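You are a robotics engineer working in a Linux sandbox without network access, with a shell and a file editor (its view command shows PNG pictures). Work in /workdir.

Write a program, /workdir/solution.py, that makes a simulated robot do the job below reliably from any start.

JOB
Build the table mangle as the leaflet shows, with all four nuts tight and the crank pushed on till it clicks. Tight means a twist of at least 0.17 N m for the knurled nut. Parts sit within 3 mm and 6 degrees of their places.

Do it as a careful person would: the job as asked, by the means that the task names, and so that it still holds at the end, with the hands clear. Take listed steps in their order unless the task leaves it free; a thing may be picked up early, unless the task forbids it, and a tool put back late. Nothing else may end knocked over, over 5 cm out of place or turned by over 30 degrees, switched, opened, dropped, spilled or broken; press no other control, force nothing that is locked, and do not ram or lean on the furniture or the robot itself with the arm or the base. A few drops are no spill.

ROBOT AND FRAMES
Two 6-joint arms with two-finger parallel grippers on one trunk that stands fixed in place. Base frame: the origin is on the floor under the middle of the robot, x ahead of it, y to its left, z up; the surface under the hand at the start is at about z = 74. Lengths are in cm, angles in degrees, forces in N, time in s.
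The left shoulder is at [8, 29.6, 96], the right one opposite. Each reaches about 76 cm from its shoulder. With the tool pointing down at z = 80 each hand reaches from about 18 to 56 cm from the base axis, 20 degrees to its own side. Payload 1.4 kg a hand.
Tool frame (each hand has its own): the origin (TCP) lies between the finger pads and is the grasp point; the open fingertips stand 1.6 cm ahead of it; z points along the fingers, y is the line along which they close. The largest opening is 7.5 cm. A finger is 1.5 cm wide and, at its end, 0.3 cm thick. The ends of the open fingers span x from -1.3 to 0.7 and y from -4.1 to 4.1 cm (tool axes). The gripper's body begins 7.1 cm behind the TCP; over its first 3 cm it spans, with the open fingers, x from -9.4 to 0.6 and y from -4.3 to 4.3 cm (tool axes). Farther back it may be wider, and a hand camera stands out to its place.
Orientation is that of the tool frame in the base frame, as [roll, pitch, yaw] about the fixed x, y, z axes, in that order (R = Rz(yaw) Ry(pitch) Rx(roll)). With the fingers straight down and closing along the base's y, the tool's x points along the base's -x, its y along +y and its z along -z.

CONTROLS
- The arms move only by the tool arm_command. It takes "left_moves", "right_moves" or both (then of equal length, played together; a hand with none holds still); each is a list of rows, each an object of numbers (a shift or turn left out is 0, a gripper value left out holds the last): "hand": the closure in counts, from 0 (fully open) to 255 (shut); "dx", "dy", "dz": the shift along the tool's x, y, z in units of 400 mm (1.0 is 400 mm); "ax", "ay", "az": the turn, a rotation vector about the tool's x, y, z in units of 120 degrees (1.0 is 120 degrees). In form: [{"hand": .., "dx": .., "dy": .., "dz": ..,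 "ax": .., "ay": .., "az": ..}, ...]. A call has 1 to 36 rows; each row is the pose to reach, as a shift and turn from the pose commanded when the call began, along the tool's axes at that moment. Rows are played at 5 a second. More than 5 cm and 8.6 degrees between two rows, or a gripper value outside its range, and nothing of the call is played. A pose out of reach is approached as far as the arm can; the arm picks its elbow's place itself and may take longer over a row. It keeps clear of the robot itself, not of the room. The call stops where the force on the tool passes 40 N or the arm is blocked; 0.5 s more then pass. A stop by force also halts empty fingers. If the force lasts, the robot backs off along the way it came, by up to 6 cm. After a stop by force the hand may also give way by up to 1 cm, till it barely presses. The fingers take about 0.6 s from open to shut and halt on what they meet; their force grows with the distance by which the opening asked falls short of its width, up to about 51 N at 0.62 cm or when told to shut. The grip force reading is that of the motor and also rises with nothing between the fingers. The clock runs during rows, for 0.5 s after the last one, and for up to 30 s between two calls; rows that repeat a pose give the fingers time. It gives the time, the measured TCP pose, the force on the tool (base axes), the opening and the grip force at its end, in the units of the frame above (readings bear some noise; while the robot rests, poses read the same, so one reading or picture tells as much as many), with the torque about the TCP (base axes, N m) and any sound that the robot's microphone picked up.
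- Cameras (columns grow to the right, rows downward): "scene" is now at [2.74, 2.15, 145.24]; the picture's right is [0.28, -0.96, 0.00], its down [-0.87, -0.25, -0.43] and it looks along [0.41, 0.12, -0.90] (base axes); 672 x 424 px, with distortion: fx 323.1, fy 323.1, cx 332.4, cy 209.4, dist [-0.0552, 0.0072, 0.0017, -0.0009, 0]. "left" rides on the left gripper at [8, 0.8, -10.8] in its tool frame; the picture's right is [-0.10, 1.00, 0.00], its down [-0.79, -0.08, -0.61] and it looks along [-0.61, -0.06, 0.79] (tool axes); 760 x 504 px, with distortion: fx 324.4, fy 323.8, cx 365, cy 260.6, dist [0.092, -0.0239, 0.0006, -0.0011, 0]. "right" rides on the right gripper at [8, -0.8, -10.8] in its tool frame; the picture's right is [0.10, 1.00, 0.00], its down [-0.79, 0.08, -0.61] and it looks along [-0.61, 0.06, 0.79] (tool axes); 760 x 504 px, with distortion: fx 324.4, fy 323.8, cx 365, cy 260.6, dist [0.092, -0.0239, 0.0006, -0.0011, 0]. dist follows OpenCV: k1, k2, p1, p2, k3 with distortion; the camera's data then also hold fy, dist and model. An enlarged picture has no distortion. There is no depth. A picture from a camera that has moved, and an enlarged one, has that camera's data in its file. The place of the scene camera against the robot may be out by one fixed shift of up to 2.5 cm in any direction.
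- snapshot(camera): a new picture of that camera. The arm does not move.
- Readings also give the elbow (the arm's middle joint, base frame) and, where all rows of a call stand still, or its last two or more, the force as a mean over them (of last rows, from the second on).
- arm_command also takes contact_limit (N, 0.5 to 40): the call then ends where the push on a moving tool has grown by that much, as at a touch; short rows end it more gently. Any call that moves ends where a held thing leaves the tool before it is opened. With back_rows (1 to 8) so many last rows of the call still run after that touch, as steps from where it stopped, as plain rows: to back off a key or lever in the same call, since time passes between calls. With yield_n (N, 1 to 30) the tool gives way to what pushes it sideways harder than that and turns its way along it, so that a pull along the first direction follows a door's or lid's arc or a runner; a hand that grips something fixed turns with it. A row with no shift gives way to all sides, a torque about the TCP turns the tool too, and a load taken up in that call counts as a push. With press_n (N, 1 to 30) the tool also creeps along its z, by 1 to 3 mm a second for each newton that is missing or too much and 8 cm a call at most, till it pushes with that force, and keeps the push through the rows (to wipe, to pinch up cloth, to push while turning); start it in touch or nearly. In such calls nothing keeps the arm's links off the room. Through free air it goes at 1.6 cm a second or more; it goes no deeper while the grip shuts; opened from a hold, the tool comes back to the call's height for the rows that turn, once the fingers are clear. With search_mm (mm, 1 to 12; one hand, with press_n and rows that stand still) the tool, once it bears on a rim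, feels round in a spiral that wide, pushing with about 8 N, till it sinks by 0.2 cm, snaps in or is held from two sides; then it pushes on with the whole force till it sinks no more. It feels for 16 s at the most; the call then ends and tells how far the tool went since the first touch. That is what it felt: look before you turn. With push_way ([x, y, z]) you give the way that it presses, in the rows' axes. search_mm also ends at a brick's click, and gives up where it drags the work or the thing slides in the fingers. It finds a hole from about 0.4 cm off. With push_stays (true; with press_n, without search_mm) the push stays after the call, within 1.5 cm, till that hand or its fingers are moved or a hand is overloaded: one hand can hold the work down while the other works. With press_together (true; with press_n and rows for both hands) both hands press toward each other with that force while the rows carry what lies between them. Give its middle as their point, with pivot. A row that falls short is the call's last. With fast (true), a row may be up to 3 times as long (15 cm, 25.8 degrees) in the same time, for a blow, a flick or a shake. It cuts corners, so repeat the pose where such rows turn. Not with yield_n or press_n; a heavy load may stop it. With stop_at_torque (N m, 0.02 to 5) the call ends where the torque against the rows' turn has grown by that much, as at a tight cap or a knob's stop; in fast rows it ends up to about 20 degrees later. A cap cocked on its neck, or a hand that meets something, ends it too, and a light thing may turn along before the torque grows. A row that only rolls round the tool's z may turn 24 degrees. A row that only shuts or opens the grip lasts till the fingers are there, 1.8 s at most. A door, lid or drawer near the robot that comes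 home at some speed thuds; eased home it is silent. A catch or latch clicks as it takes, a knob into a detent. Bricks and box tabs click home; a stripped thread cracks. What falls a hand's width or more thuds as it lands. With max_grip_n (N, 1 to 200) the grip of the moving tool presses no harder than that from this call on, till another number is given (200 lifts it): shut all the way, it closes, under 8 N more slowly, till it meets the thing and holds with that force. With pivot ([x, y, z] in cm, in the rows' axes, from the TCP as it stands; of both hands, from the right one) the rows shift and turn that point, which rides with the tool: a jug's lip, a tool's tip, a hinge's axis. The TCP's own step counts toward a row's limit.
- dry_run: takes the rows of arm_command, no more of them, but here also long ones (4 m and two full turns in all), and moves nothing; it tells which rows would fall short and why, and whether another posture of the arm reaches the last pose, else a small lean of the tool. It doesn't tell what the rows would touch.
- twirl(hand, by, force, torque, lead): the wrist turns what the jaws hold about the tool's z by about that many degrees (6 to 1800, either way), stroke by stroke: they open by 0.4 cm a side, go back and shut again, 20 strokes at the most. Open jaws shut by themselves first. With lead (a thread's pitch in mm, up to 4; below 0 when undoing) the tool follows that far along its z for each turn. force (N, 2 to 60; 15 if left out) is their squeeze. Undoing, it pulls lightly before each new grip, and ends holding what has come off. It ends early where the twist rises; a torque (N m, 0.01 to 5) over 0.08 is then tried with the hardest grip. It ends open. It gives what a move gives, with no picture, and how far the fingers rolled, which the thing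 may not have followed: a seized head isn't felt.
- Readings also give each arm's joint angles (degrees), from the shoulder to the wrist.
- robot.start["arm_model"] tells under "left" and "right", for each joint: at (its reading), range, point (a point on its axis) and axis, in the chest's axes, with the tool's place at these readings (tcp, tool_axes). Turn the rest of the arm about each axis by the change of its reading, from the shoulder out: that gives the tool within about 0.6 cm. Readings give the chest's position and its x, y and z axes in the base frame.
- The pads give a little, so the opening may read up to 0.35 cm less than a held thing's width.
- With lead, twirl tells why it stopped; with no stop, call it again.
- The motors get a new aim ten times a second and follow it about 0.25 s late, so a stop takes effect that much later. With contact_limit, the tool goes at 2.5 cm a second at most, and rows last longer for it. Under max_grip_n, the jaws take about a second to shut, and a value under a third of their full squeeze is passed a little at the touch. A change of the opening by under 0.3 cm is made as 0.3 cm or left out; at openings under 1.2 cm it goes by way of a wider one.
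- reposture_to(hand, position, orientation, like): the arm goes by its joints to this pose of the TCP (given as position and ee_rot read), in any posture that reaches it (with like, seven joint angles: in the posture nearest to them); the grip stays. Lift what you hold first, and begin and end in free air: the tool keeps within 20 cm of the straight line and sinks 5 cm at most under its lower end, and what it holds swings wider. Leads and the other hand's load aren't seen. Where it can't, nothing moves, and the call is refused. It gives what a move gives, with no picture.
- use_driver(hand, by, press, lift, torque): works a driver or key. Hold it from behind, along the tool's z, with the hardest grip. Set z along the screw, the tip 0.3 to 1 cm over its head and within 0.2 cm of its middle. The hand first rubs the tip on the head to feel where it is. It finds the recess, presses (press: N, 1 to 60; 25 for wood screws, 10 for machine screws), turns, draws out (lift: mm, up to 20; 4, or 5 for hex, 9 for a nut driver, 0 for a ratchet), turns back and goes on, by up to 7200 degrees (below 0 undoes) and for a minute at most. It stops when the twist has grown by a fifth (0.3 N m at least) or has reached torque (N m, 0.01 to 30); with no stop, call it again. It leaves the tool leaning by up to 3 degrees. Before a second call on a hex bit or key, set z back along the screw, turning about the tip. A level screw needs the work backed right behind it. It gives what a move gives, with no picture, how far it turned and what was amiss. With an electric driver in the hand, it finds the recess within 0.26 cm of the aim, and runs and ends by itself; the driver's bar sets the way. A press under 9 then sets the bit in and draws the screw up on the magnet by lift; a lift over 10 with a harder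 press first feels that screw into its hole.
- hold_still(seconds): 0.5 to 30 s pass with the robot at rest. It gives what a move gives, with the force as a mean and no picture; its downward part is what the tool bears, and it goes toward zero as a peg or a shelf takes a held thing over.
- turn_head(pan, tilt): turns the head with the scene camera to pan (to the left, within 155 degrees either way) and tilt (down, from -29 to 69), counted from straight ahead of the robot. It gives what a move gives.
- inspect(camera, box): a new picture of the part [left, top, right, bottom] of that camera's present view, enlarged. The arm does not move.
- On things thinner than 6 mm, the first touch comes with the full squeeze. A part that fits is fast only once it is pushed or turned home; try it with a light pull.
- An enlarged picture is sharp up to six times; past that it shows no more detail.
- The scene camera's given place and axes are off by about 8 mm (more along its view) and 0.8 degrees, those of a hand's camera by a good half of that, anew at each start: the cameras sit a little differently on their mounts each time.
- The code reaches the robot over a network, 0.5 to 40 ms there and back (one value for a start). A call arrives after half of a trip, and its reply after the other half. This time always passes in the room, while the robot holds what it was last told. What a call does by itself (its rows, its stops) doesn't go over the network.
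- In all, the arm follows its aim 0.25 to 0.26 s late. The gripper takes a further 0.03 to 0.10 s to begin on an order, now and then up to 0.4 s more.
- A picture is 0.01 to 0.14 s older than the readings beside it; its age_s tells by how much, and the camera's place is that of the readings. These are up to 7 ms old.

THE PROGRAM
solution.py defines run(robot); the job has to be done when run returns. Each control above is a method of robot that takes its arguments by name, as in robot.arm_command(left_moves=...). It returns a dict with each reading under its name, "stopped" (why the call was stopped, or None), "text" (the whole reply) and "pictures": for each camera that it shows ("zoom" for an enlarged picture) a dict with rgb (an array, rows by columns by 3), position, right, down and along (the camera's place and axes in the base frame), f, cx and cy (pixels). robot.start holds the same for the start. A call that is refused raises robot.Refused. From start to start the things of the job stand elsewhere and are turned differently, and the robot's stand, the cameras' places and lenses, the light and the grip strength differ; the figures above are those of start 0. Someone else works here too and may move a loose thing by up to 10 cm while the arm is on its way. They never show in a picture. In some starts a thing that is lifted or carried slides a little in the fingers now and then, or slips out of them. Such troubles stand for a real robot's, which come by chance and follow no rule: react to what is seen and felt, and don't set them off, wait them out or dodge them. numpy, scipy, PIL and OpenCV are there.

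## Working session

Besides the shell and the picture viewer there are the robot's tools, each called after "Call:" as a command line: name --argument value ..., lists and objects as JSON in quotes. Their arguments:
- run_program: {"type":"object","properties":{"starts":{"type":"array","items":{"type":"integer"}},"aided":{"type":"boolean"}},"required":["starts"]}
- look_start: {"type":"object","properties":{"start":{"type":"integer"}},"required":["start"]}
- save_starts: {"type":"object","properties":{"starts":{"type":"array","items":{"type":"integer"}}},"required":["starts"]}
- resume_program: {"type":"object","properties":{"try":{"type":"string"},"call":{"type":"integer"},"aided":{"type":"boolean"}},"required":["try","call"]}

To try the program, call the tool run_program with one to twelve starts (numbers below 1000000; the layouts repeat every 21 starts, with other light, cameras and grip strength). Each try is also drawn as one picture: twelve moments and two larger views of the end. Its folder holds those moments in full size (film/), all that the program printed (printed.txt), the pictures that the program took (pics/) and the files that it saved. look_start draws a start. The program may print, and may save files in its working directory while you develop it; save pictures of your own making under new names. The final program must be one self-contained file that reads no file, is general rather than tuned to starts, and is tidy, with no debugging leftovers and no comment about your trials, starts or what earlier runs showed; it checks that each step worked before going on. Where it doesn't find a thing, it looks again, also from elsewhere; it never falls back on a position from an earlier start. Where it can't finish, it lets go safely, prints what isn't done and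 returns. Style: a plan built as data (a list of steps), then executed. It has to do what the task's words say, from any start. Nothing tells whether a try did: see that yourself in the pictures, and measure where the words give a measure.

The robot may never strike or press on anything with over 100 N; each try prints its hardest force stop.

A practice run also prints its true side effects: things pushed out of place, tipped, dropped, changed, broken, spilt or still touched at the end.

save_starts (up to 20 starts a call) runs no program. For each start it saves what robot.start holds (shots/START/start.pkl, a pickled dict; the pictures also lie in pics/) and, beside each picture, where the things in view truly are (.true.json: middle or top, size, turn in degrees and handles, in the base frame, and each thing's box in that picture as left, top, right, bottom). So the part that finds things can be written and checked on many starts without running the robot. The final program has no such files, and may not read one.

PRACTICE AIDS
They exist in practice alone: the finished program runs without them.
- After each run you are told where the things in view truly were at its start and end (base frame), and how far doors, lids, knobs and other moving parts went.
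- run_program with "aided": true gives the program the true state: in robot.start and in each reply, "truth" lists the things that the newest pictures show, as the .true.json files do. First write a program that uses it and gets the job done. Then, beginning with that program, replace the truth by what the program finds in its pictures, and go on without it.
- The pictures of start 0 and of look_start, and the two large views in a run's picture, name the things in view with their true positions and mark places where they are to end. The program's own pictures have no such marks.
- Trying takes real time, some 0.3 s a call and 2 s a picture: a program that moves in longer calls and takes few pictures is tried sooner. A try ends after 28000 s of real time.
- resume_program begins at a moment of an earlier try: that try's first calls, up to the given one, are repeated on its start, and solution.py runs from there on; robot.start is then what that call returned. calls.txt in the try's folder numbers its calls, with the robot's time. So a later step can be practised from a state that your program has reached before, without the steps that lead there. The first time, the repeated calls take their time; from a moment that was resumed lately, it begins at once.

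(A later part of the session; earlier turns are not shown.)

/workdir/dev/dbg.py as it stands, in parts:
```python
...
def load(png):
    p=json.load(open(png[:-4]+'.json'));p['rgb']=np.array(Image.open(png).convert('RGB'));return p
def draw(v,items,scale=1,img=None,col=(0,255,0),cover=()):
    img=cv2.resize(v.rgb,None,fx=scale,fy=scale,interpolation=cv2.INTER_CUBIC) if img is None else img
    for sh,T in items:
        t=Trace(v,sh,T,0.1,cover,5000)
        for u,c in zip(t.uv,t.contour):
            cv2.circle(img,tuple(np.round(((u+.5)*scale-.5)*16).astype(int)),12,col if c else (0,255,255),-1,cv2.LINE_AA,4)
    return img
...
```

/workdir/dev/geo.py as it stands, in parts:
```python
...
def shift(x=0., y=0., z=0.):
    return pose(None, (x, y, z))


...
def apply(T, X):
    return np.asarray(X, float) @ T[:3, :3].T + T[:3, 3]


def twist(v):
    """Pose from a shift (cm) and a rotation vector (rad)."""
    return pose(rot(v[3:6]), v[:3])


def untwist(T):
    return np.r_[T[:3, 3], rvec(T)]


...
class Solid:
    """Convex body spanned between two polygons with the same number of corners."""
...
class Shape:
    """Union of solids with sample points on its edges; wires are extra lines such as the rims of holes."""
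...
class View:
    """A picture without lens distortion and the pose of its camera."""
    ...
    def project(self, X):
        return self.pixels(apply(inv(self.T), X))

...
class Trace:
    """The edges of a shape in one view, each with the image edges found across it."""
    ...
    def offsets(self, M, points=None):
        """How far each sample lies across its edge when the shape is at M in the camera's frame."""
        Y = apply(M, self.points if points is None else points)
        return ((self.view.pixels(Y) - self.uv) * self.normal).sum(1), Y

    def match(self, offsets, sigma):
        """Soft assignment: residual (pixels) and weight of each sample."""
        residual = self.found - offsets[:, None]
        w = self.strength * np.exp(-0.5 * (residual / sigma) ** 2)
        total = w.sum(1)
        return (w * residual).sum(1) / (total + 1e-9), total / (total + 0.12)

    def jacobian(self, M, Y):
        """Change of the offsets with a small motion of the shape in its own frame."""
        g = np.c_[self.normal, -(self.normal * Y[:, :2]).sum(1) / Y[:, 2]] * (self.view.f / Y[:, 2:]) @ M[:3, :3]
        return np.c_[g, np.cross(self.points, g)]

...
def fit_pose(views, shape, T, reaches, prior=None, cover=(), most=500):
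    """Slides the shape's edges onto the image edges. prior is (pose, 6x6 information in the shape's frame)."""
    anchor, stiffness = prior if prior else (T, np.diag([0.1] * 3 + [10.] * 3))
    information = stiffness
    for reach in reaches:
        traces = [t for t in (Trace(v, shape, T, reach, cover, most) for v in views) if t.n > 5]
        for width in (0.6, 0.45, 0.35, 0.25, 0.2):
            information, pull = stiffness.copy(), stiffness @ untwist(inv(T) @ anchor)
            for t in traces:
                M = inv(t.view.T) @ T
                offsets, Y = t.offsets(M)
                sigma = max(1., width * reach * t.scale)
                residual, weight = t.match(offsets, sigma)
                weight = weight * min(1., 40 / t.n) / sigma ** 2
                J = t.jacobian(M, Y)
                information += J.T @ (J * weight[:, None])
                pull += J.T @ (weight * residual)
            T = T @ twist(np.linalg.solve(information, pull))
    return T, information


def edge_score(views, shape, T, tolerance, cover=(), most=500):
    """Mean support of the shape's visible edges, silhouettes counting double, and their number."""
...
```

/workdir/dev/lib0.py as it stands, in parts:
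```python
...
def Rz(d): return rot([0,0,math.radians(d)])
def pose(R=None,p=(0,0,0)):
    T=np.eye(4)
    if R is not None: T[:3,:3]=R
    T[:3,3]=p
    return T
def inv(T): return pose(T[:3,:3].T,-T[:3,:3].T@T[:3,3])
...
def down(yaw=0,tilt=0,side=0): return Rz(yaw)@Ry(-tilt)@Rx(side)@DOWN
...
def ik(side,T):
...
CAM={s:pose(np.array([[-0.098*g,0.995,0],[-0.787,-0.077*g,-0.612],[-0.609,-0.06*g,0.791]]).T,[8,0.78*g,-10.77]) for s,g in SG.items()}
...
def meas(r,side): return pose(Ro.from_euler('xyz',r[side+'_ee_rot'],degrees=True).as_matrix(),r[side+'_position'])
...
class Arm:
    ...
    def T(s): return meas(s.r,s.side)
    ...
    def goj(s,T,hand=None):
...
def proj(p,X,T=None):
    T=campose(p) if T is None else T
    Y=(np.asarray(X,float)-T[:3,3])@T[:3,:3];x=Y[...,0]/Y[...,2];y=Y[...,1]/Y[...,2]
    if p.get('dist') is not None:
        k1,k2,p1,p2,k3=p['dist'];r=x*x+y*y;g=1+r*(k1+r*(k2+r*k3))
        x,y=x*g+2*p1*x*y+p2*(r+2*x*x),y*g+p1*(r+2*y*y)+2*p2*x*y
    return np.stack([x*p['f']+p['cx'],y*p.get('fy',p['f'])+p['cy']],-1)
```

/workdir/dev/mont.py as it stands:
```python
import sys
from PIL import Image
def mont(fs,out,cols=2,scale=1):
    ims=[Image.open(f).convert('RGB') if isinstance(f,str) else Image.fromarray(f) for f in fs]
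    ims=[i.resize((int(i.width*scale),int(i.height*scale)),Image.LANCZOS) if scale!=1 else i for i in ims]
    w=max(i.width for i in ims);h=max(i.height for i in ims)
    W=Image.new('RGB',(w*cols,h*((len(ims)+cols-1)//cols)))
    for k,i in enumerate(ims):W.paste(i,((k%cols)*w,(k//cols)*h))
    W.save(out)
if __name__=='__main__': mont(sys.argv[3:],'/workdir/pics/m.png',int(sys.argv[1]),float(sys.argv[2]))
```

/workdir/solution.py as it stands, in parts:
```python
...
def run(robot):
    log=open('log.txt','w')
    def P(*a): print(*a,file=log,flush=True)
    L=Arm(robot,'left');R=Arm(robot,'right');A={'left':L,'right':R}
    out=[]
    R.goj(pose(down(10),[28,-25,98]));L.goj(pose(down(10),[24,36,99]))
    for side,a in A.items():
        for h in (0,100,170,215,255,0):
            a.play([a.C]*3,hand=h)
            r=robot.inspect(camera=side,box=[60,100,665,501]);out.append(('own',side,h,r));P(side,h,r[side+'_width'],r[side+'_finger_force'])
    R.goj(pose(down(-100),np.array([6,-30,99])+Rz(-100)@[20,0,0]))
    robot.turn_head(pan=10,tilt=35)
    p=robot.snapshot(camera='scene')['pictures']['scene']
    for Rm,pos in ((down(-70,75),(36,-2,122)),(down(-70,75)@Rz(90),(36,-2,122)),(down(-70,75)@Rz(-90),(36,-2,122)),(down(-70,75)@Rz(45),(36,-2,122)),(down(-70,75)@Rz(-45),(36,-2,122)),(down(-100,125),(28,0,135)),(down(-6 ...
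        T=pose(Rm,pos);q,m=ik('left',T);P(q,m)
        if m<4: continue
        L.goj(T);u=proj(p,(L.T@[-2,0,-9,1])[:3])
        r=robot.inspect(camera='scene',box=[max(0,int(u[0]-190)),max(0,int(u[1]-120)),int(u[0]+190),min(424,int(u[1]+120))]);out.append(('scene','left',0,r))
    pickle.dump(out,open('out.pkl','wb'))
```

```bash
cd /workdir; d=$(ls -d runs/* | tail -1); echo $d; cut -c1-110 $d/log.txt; f=($(ls $d/pics/*zoom.png)); python3 dev/mont.py 3 0.75 ${f[0]} ${f[4]} ${f[@]:12}
```

```text
runs/007_start10
```

View /workdir/pics/m.png

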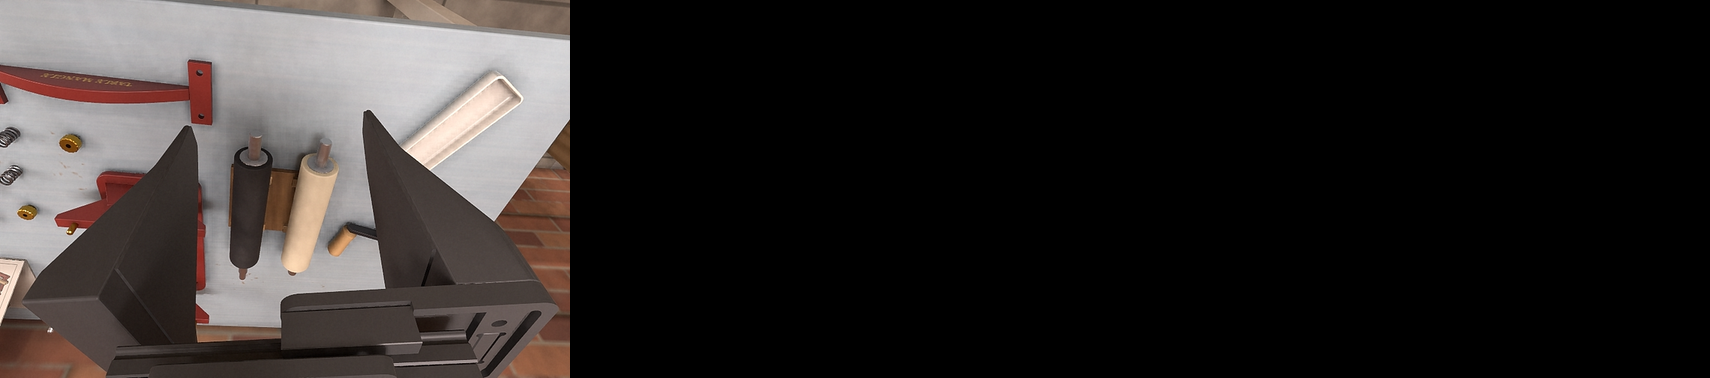

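```bash
cd /workdir; sed -i "s/out.append(('own',side,h,r));P(side,h,r\[side+'_width'\],r\[side+'_finger_force'\])/out.append(('own',side,a.r,r));P(side,h,a.r[side+'_width'],a.r[side+'_finger_force'])/; s/out.append(('scene','left',0,r))/out.append(('scene','left',L.r,r))/" solution.py
```

```text
(no output)
```

Call:
run_program --starts '[10]' --aided true

```text
start 10: the program ran to its end; ended at 50 s after 45 calls; force stops 0; side effects: none; picture: runs/008_start10/film.png
truly, at the start (base frame, cm): mangle frame middle [63.1, 18.2, 84.7], turned 178.0 degrees; drip pan middle [38.1, 58.0, 75.0], turned -32.0 degrees; drive roller middle [53.5, 33.3, 77.4], turned 87.0 degrees; top roller middle [52.5, 42.1, 77.4], turned -93.0 degrees; wooden bearing middle [52.2, -28.3, 75.1], turned -23.0 degrees; brass bearing middle [40.0, -15.8, 76.1], turned -79.0 degrees; coil spring middle [49.2, -0.4, 75.3], turned 148.0 degrees; feed board middle [45.0, -22.1, 74.6], turned -90.0 degrees; wooden bearing middle [51.5, -7.0, 75.1], turned -132.0 degrees; brass bearing middle [40.8, -29.6, 75.5], turned 17.0 degrees; coil spring middle [42.5, 1.9, 75.3], turned -91.0 degrees; feed board middle [58.5, -22.0, 74.6], turned -90.0 degrees; top rail middle [34.2, 14.6, 75.9], turned -92.0 degrees; knurled nut middle [43.0, 9.5, 74.8], turned -31.0 degrees; knurled nut middle [51.3, -18.1, 74.8], turned 56.0 degrees; knurled nut middle [33.8, -4.8, 74.8], turned 52.0 degrees
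truly, at the end (base frame, cm): mangle frame middle [63.1, 18.2, 84.7], turned 178.0 degrees; drip pan middle [38.1, 58.0, 75.0], turned -32.0 degrees; drive roller middle [53.5, 33.3, 77.4], turned 87.0 degrees; top roller middle [52.5, 42.1, 77.4], turned -93.0 degrees; wooden bearing middle [52.2, -28.3, 75.1], turned -23.0 degrees; brass bearing middle [40.0, -15.8, 76.1], turned -79.0 degrees; feed board middle [45.0, -22.1, 74.6], turned -90.0 degrees; wooden bearing middle [51.5, -7.0, 75.1], turned -132.0 degrees; brass bearing middle [40.8, -29.6, 75.5], turned 17.0 degrees; coil spring middle [42.5, 1.9, 75.3], turned -91.0 degrees; feed board middle [58.5, -22.0, 74.6], turned -90.0 degrees; top rail middle [34.2, 14.6, 75.9], turned -92.0 degrees; knurled nut middle [43.0, 9.5, 74.8], turned -31.0 degrees; knurled nut middle [51.3, -18.1, 74.8], turned 56.0 degrees; knurled nut middle [33.8, -4.8, 74.8], turned 52.0 degrees; knurled nut middle [57.5, -1.5, 74.8], turned -141.0 degrees
```

```bash
cd /workdir; d=$(ls -d runs/* | tail -1); echo $d; cut -c1-110 $d/log.txt; f=($(ls $d/pics/*zoom.png)); python3 dev/mont.py 3 0.75 ${f[2]} ${f[4]} ${f[@]:12}
```

```text
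runs/008_start10
left 0 7.5 0.0
left 100 4.6 0.0
left 170 2.5 0.0
left 215 1.2 0.1
left 255 0.0 39.7
left 0 7.48 0.1
right 0 7.5 0.0
right 100 4.6 0.0
right 170 2.5 0.0
right 215 1.2 0.2
right 255 0.0 40.2
right 0 7.5 0.1
[35.83 -2.79 82.04 28.7  57.15 -9.96] 44.449503387595115
[ 42.11 -12.99 101.28  18.57  63.13 -97.8 ] 20.198607454907815
[28.27 -1.82 90.84 20.73 49.99 77.  ] 40.999677209840186
[ 40.59  -8.1   90.1   25.09  61.68 -53.3 ] 55.16344440807906
[30.93 -0.3  82.36 26.98 52.49 33.13] 44.86291064544222
[ 29.61  -4.11 107.73 -78.01  39.5   58.15] 9.991623863921532
[ 44.19   6.73  80.66  53.69  79.91 -12.24] 34.310677389557384
```

View /workdir/pics/m.png

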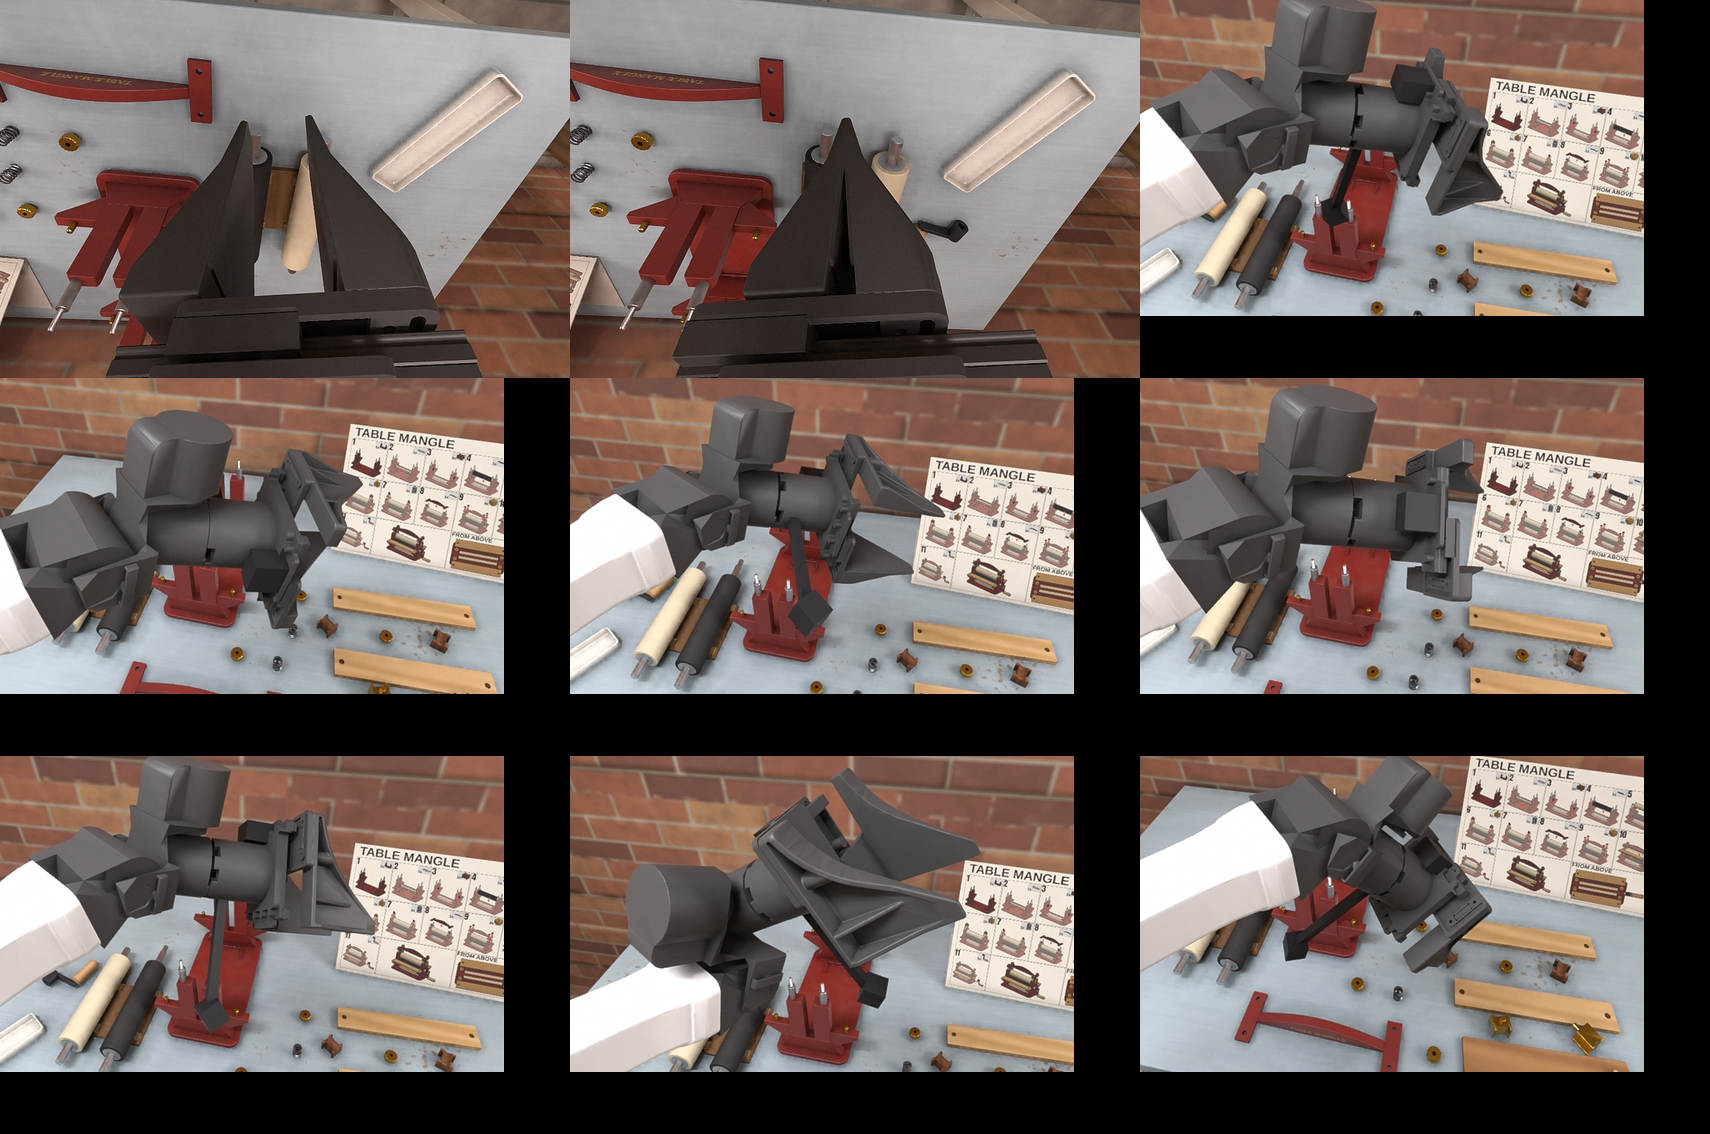

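```bash
cd /workdir; cat > solution.py <<'EOF'
import sys,os; sys.path.insert(0,'/workdir/dev')
from lib0 import *
def run(robot):
    log=open('log.txt','w')
    def P(*a): print(*a,file=log,flush=True)
    L=Arm(robot,'left');R=Arm(robot,'right');A={'left':L,'right':R}
    out=[]
    R.goj(pose(down(-100),np.array([6,-30,99])+Rz(-100)@[20,0,0]))
    robot.turn_head(pan=10,tilt=30)
    p=robot.snapshot(camera='scene')['pictures']['scene']
    X=np.array([40,-2,124.]);v=X-p['position'];v/=np.linalg.norm(v)
    z=np.array([0,-1,0.]);z-=v*(z@v);z/=np.linalg.norm(z)
    R0=np.c_[np.cross(v,z),v,z]
    for a in range(-180,180,45):
        Rm=R0@Rz(a);T=pose(Rm,X-Rm@[-2,0,-3]);q,m=ik('left',T);P(a,q,m)
        if m<4: continue
        L.goj(T);u=proj(p,(L.T@[-3,0,-3,1])[:3])
        r=robot.inspect(camera='scene',box=[int(u[0]-100),int(u[1]-63),int(u[0]+100),int(u[1]+63)]);out.append(('scene','left',L.r,r))
        r=robot.inspect(camera='scene',box=[max(0,int(u[0]-300)),int(u[1]-126),int(u[0]+100),int(u[1]+126)]);out.append(('wide','left',L.r,r))
    pickle.dump(out,open('out.pkl','wb'))
EOF
```

```text
(no output)
```

Call:
run_program --starts '[10]' --aided true

```text
start 10: the program ran to its end; ended at 16 s after 18 calls; force stops 0; side effects: none; picture: runs/009_start10/film.png
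truly, at the start (base frame, cm): mangle frame middle [63.1, 18.2, 84.7], turned 178.0 degrees; drip pan middle [38.1, 58.0, 75.0], turned -32.0 degrees; drive roller middle [53.5, 33.3, 77.4], turned 87.0 degrees; top roller middle [52.5, 42.1, 77.4], turned -93.0 degrees; wooden bearing middle [52.2, -28.3, 75.1], turned -23.0 degrees; brass bearing middle [40.0, -15.8, 76.1], turned -79.0 degrees; coil spring middle [49.2, -0.4, 75.3], turned 148.0 degrees; feed board middle [45.0, -22.1, 74.6], turned -90.0 degrees; wooden bearing middle [51.5, -7.0, 75.1], turned -132.0 degrees; brass bearing middle [40.8, -29.6, 75.5], turned 17.0 degrees; coil spring middle [42.5, 1.9, 75.3], turned -91.0 degrees; feed board middle [58.5, -22.0, 74.6], turned -90.0 degrees; top rail middle [34.2, 14.6, 75.9], turned -92.0 degrees; knurled nut middle [43.0, 9.5, 74.8], turned -31.0 degrees; knurled nut middle [51.3, -18.1, 74.8], turned 56.0 degrees; knurled nut middle [33.8, -4.8, 74.8], turned 52.0 degrees
truly, at the end (base frame, cm): mangle frame middle [63.1, 18.2, 84.7], turned 178.0 degrees; drip pan middle [38.1, 58.0, 75.0], turned -32.0 degrees; drive roller middle [53.5, 33.3, 77.4], turned 87.0 degrees; top roller middle [52.5, 42.1, 77.4], turned -93.0 degrees; wooden bearing middle [52.2, -28.3, 75.1], turned -23.0 degrees; brass bearing middle [40.0, -15.8, 76.1], turned -79.0 degrees; coil spring middle [49.2, -0.4, 75.3], turned 148.0 degrees; feed board middle [45.0, -22.1, 74.6], turned -90.0 degrees; wooden bearing middle [51.5, -7.0, 75.1], turned -132.0 degrees; brass bearing middle [40.8, -29.6, 75.5], turned 17.0 degrees; coil spring middle [42.5, 1.9, 75.3], turned -91.0 degrees; feed board middle [58.5, -22.0, 74.6], turned -90.0 degrees; top rail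 middle [34.2, 14.6, 75.9], turned -92.0 degrees; knurled nut middle [43.0, 9.5, 74.8], turned -31.0 degrees; knurled nut middle [51.3, -18.1, 74.8], turned 56.0 degrees; knurled nut middle [33.8, -4.8, 74.8], turned 52.0 degrees
```

```bash
cd /workdir; d=$(ls -d runs/* | tail -1); echo $d; cut -c1-110 $d/log.txt; cd dev; cat > g1.py <<'EOF'
from dbg import *
from lib0 import meas
import sys
out=pickle.load(open('../runs/009_start10/out.pkl','rb'))
ims=[]
for k,s,r,p in out:
    if k!='scene': continue
    v=View(p['pictures']['zoom']);T=meas(r,s);img=v.rgb.copy()
    img=(255*(img/255.)**.6).astype(np.uint8)
    e=apply(inv(T),v.T[:3,3]);print(e)
    ims.append(img)
    if abs(e[1])>30:
        for x in range(-10,3,2):cv2.polylines(img,[np.int32(v.project(apply(T,[[x,np.sign(e[1])*3.75,-8],[x,np.sign(e[1])*3.75,2]])))],0,(0,255,0) if x else (255,0,0),1)
        for z in range(-8,3,2):cv2.polylines(img,[np.int32(v.project(apply(T,[[-10,np.sign(e[1])*3.75,z],[2,np.sign(e[1])*3.75,z]])))],0,(0,255,0) if z else (255,0,0),1)
mont(ims,'../pics/m.png',2,1)
EOF
python3 g1.py
```

```text
runs/009_start10
-180 [  28.85    8.13   99.97  -26.55   24.85 -132.45] -14.450727943479933
-135 [  27.84   11.75   97.03  -27.57   23.86 -177.08] -59.08469408566313
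-90 [ 26.87  14.89  91.29 -25.33  22.9  138.3 ] -20.296860764431045
-45 [ 26.44  15.93  86.04 -21.28  22.48  93.47] 20.477153921907917
0 [ 26.77  14.26  84.44 -17.88  22.79  48.34] 20.79344770038572
45 [ 27.7   10.67  87.48 -17.    23.72   2.97] 21.715588192724095
90 [ 28.75   7.26  93.29 -19.04  24.76 -42.42] 22.75790001506216
135 [ 29.25   6.19  98.43 -22.95  25.25 -87.59] 23.252291978593806
[ 28.28 -30.38  -2.97]
[ -1.88 -42.88  -2.94]
[-32.37 -30.37  -2.92]
[-44.9   -0.22  -3.08]
[-32.41  30.24  -2.92]
```

View /workdir/pics/m.png

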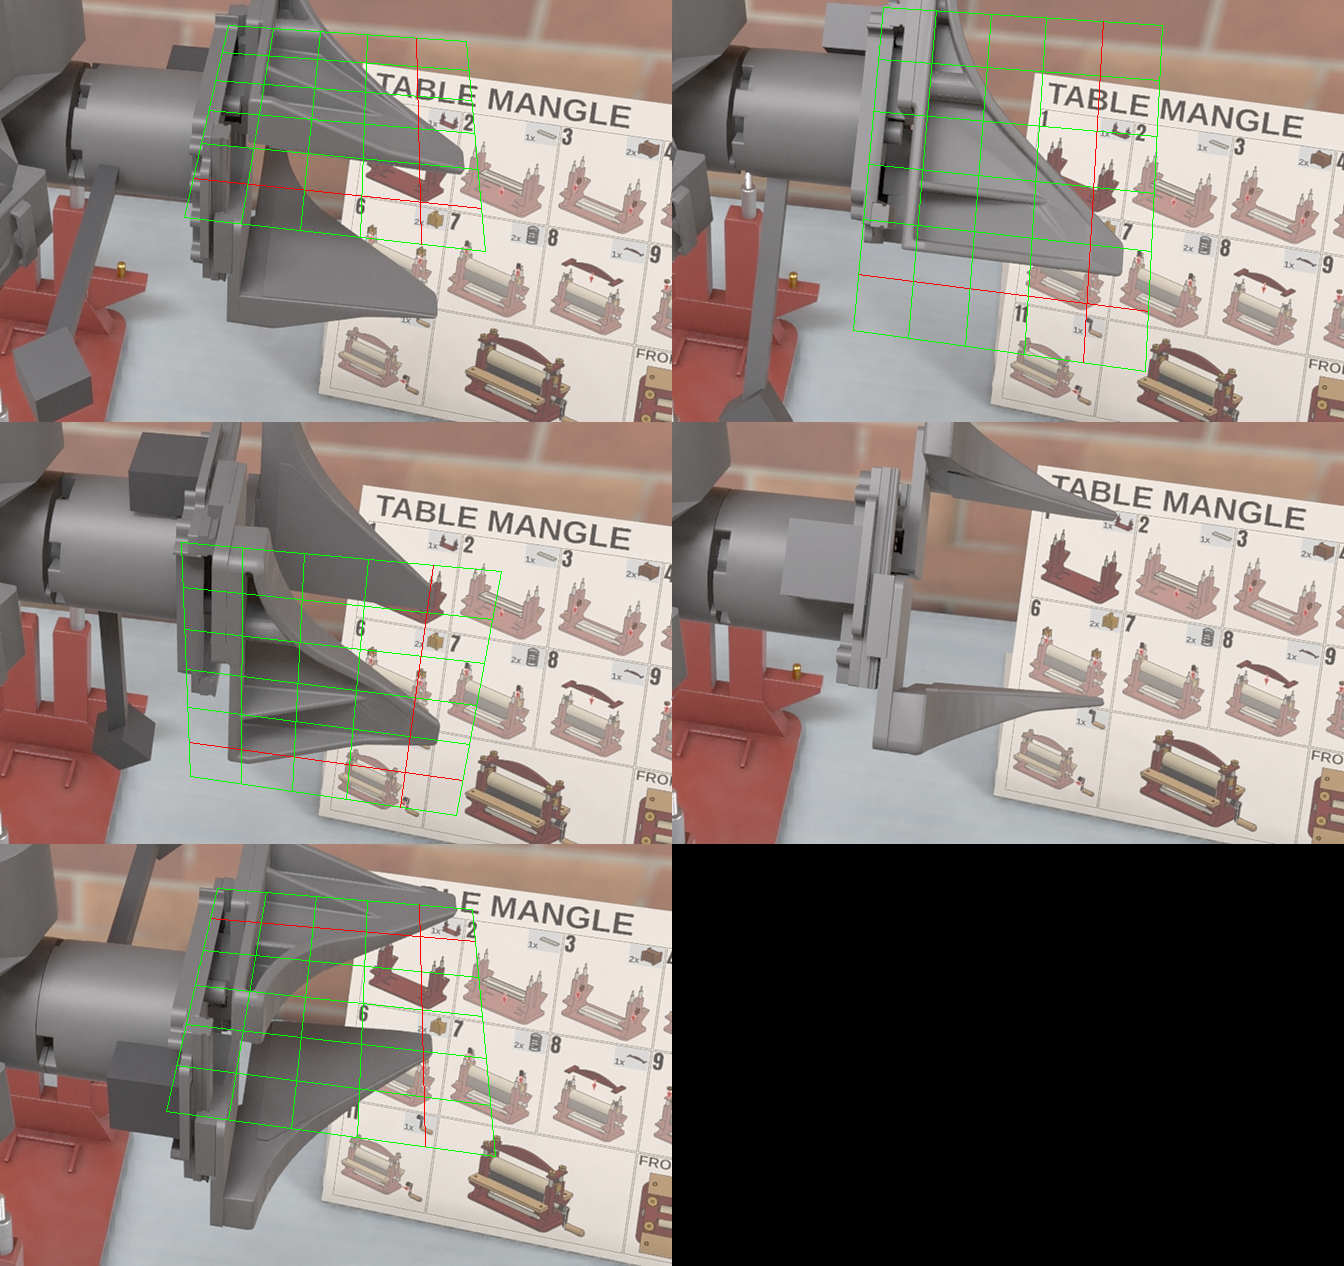

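```bash
cd /workdir/dev; cat >> dbg.py <<'EOF'
def fit_dims2(make,P,free,obs,Ts,reaches,posew,spacing=.15,pw=30.,contour_only=False):
    """obs: (view, variant, group, filter); Ts[group]"""
    P=dict(P);P0=dict(P);Ts=list(Ts);n=len(free);T0=list(Ts)
    for reach in reaches:
        SH={}
        for var in set(o[1] for o in obs):
            sh=Shape(*make(P,var),spacing=spacing);D=[]
            for k in free:
                Q=dict(P);Q[k]+=0.01;D.append((Shape(*make(Q,var),layout=sh.layout).points-sh.points)/0.01)
            SH[var]=sh,np.array(D).reshape(n,len(sh.points),3)
        tr=[Trace(v,SH[var][0],Ts[g],reach,(),1500) for v,var,g,_ in obs]
        d=np.zeros(n)
        for width in (.6,.45,.35,.25,.2,.2):
            N=n+6*len(Ts);H=np.eye(N)*.01;g=np.zeros(N)
            H[:n,:n]=np.eye(n)*pw;g[:n]=pw*np.array([P0[k]-P[k] for k in free])-pw*d
            for i in range(len(Ts)):
                sl=slice(n+6*i,n+6*i+6);H[sl,sl]+=posew[i];g[sl]+=posew[i]@untwist(inv(Ts[i])@T0[i])
            for t,(v,var,i,flt) in zip(tr,obs):
                if t.n<5: continue
                D=SH[var][1]
                M=inv(t.view.T)@Ts[i];pts=t.points+np.tensordot(d,D[:,t.index],1)
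                o,Y=t.offsets(M,pts);s=max(1,width*reach*t.scale);r,w=t.match(o,s);w=w/s**2*(t.contour if contour_only else .3+.7*t.contour)*flt(t.points)
                Jp=t.jacobian(M,Y);Jd=np.einsum('kij,ij->ik',D[:,t.index],Jp[:,:3])
                J=np.c_[Jd,Jp];ix=np.r_[np.arange(n),n+6*i+np.arange(6)]
                H[np.ix_(ix,ix)]+=J.T@(J*w[:,None]);g[ix]+=J.T@(w*r)
            x=np.linalg.solve(H,g);d+=x[:n]
            Ts=[T@twist(x[n+6*i:n+6*i+6]) for i,T in enumerate(Ts)]
        for k,e in zip(free,d):P[k]+=e
    sd=np.sqrt(np.diag(np.linalg.inv(H)))[:n]
    print(' '.join(f'{k}={P[k]:.3f}({s:.3f})' for k,s in zip(free,sd)))
    return P,Ts
def adjoint(T):
    R,p=T[:3,:3],T[:3,3];K=np.array([[0,-p[2],p[1]],[p[2],0,-p[0]],[-p[1],p[0],0]])
    return np.block([[R,K@R],[np.zeros((3,3)),R]])
EOF
cat > g2.py <<'EOF'
from dbg import *
from lib0 import meas,CAM
Z=[1.6,1.35,0,-1.5,-3,-4.3,-5.3]
P={}
for i,(a,b,t) in enumerate(zip([.45,.6,.6,.6,.6,.6,.6],[-.3,-.6,-1.7,-3.1,-4.5,-6.2,-8.5],[.15,.25,.55,.9,1.4,1.9,2.3])):
    P[f'a{i}']=a;P[f'c{i}']=a-.05;P[f'b{i}']=b;P[f't{i}']=t;P[f'i{i}']=0;P[f'j{i}']=0
def fingers(P,w):
    S=[]
    for s in (1,-1):
        sec=[np.array([(P[f'a{i}'],s*(w/2+P[f'i{i}']),z),(P[f'c{i}'],s*(w/2+P[f't{i}']),z),(P[f'b{i}'],s*(w/2+P[f't{i}']),z),(P[f'b{i}'],s*(w/2+P[f'i{i}']),z)]) for i,z in enumerate(Z)]
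        S+=[Solid(a,b) for a,b in zip(sec,sec[1:])]
    return S,[]
obs=[];Ts=[];W=[]
def camw(side):
    A=adjoint(inv(CAM[side]));return A.T@np.diag([1/.3**2]*3+[1/np.radians(.3)**2]*3)@A*10
flt=lambda p:(p[:,2]>-5.2)*1.
for s in range(20):
    st=pickle.load(open(f'../shots/{s}/start.pkl','rb'))
    for side in('left','right'):
        obs.append((View(st['pictures'][side],CAM[side]),7.5,len(Ts),flt));Ts.append(np.eye(4));W.append(camw(side))
out=pickle.load(open('../runs/008_start10/out.pkl','rb'))
for side in('left','right'):
    for k,s,r,p in out:
        if k=='own' and s==side and r[s+'_width']>1: obs.append((View(p['pictures']['zoom'],CAM[side]),round(r[s+'_width'],1),len(Ts),lambda p:3*flt(p)))
    Ts.append(np.eye(4));W.append(camw(side))
n0=len(obs)
for k,s,r,p in pickle.load(open('../runs/009_start10/out.pkl','rb')):
    if k=='scene':
        v=View(p['pictures']['zoom']);obs.append((v,7.5,len(Ts),lambda p:10*flt(p)));Ts.append(shift(0,0,1)@meas(r,s));W.append(np.diag([1]*3+[300]*3))
sh={w:Shape(*fingers(P,w),spacing=.15) for w in set(o[1] for o in obs)}
def search(v,shp,T,r,axes):
    best=[]
    for a in np.arange(-r,r+.01,r/3):
        for b in np.arange(-r,r+.01,r/3):
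            U=pose(None,axes@[a,b,0])@T;U=fit_pose([v],shp,U,(.5,.3),prior=(U,np.diag([3]*3+[3000]*3)))[0];best.append((edge_score([v],shp,U,.12)[0],U))
    return max(best,key=lambda x:x[0])[1]
for j,(v,w,g,_) in enumerate(obs):
    if j>=n0 or (w==7.5):Ts[g]=search(v,sh[w],Ts[g] if j>=n0 else np.eye(4),1.2 if j>=n0 else .6,v.T[:3,:3])
pickle.dump((obs and None,Ts),open('g2.pkl','wb'))
import dbg
free=[k for k in P if k[0] in 'abct' or k in('i3','i4','i5','i6')]
T1=list(Ts)
# priors are centred on the nominal mount
class L(list):pass
def run(P,Ts,reaches):
    src=open('dbg.py').read()
    return fit_dims2(fingers,P,free,obs,Ts,reaches,W,contour_only=True)
P,Ts=run(P,Ts,(.5,.3,.2,.15))
# gauge: the mean own-camera pose is the nominal one
d=np.mean([untwist(T) for T in Ts[:40]],0);print('mean',d[:3],np.degrees(d[3:]))
E=np.array([untwist(inv(o[0].T)@inv(T)@o[0].T) for o,T in zip(obs[:40],Ts[:40])]);E[:,3:]*=57.3;print(E[::2].mean(0),E[1::2].mean(0),E.std(0))
sh={w:Shape(*fingers(P,w),spacing=.15) for w in set(o[1] for o in obs)}
pickle.dump((P,Ts),open('g2.pkl','wb'))
mont([draw(v,[(sh[w],Ts[g])]) for v,w,g,_ in [obs[0],obs[42],obs[n0],obs[n0+1],obs[n0+3],obs[n0+4]]],'../pics/m.png',2,1)
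EOF
time python3 g2.py
```

```text
Traceback (most recent call last):
  File "/workdir/dev/g2.py", line 38, in <module>
    if j>=n0 or (w==7.5):Ts[g]=search(v,sh[w],Ts[g] if j>=n0 else np.eye(4),1.2 if j>=n0 else .6,v.T[:3,:3])
                               ~~~~~~^^^^^^^^^^^^^^^^^^^^^^^^^^^^^^^^^^^^^^^^^^^^^^^^^^^^^^^^^^^^^^^^^^^^^^^
  File "/workdir/dev/g2.py", line 35, in search
    U=pose(None,axes@[a,b,0])@T;U=fit_pose([v],shp,U,(.5,.3),prior=(U,np.diag([3]*3+[3000]*3)))[0];best.append((edge_score([v],shp,U,.12)[0],U))
                                  ~~~~~~~~^^^^^^^^^^^^^^^^^^^^^^^^^^^^^^^^^^^^^^^^^^^^^^^^^^^^^
  File "/workdir/dev/geo.py", line 368, in fit_pose
    information += J.T @ (J * weight[:, None])
numpy._core._exceptions._UFuncOutputCastingError: Cannot cast ufunc 'add' output from dtype('float64') to dtype('int64') with casting rule 'same_kind'

real	0m0.890s
user	0m0.831s
sys	0m0.224s
```

View /workdir/pics/m.png

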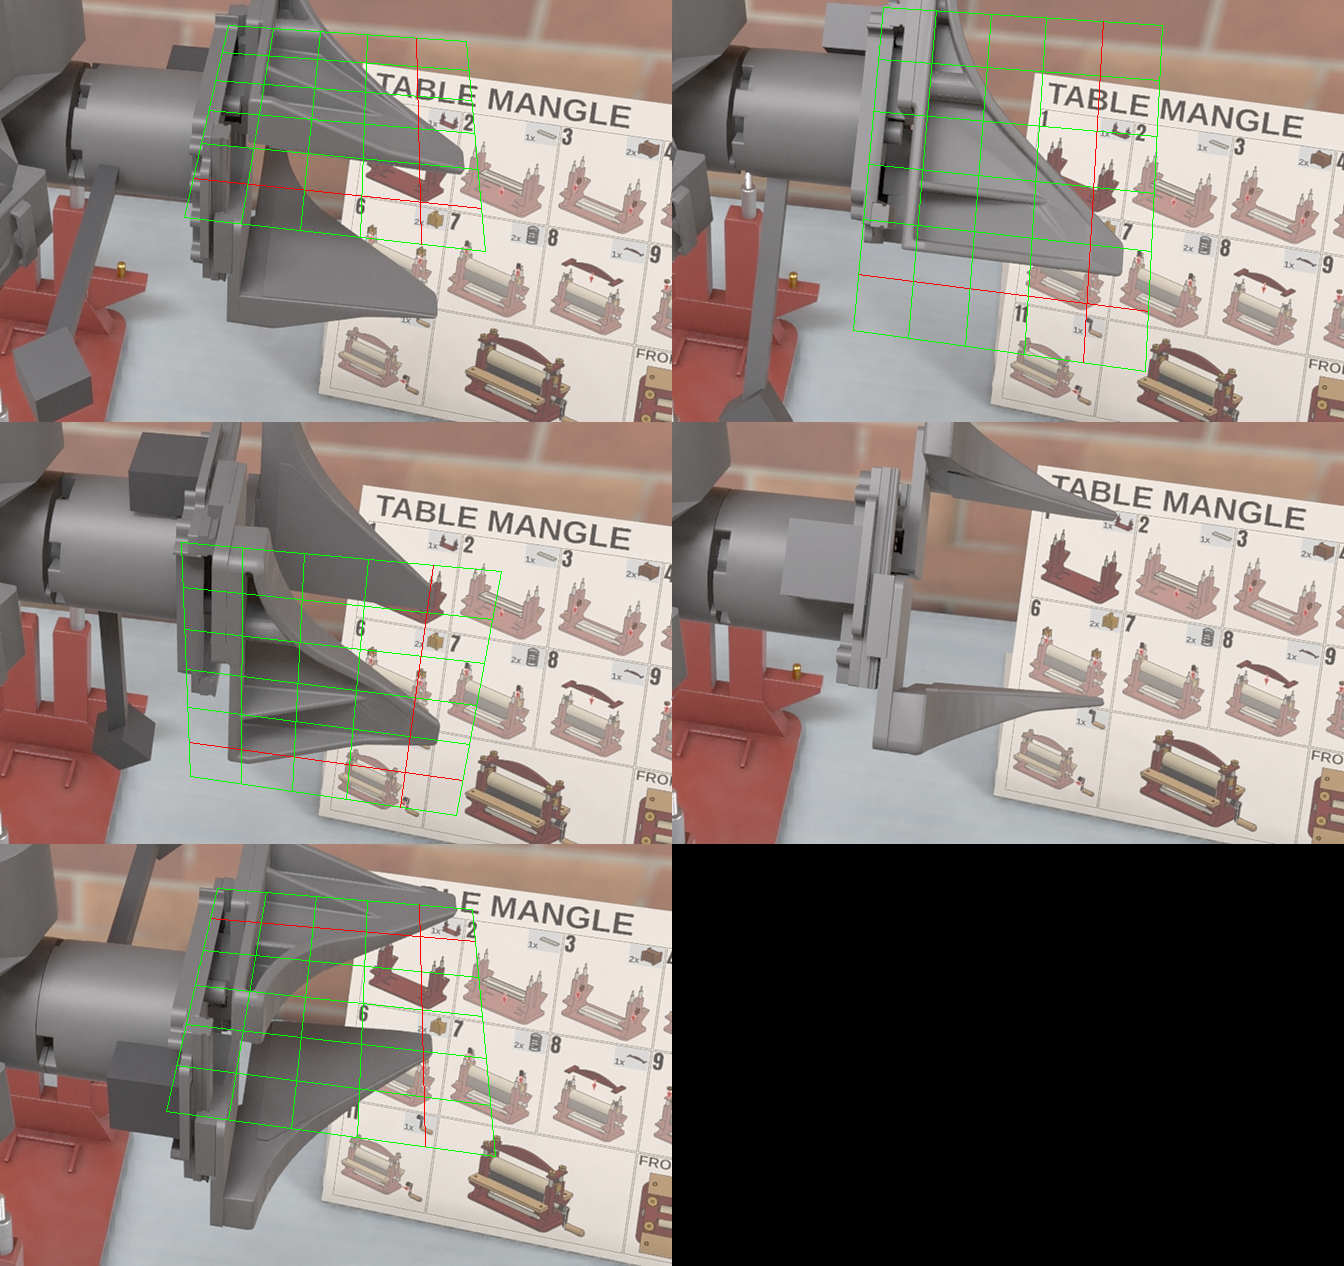

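```bash
cd /workdir/dev; sed -i 's/information, pull = stiffness.copy(),/information, pull = stiffness.astype(float),/' geo.py
sed -i 's/def fit_dims2(make,P,free,obs,Ts,reaches,posew,spacing=.15,pw=30.,contour_only=False):/def fit_dims2(make,P,free,obs,Ts,reaches,posew,spacing=.15,pw=30.,contour_only=False,centre=None):/' dbg.py
python3 - <<'EOF'
s=open('dbg.py').read()
a,b=s.split('def fit_dims2')
b=b.replace("T0=list(Ts)","T0=list(centre or Ts)",1)
open('dbg.py','w').write(a+'def fit_dims2'+b)
s=open('g2.py').read()
s=s.replace("contour_only=True)","contour_only=True,centre=[np.eye(4)]*42+Ts[42:])")
open('g2.py','w').write(s)
EOF
rm ../pics/m.png; time python3 g2.py
```

```text
a0=0.087(0.156) c0=0.450(0.182) b0=0.708(0.052) t0=0.478(0.004) a1=0.812(0.015) c1=0.837(0.030) b1=-0.434(0.015) t1=0.155(0.005) a2=1.132(0.017) c2=0.794(0.022) b2=-1.654(0.015) t2=0.396(0.004) a3=0.847(0.015) c3=0.741(0.015) b3=-2.995(0.015) t3=0.698(0.003) i3=0.093(0.002) a4=0.822(0.015) c4=0.667(0.015) b4=-4.264(0.015) t4=1.391(0.004) i4=0.166(0.002) a5=0.910(0.015) c5=0.653(0.015) b5=-5.969(0.017) t5=1.948(0.006) i5=0.358(0.003) a6=0.806(0.052) c6=0.592(0.018) b6=-8.993(0.029) t6=2.407(0.010) i6=0.338(0.005)
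mean [ 0.02 -0.05  0.09] [ 0.02 -0.01  0.03]
[ 0.05  0.03  0.02  0.02  0.04 -0.  ] [ 0.05  0.12 -0.14 -0.01  0.02 -0.02] [0.24 0.24 0.46 0.07 0.11 0.16]
real	0m34.172s
user	0m33.799s
sys	0m0.421s
```

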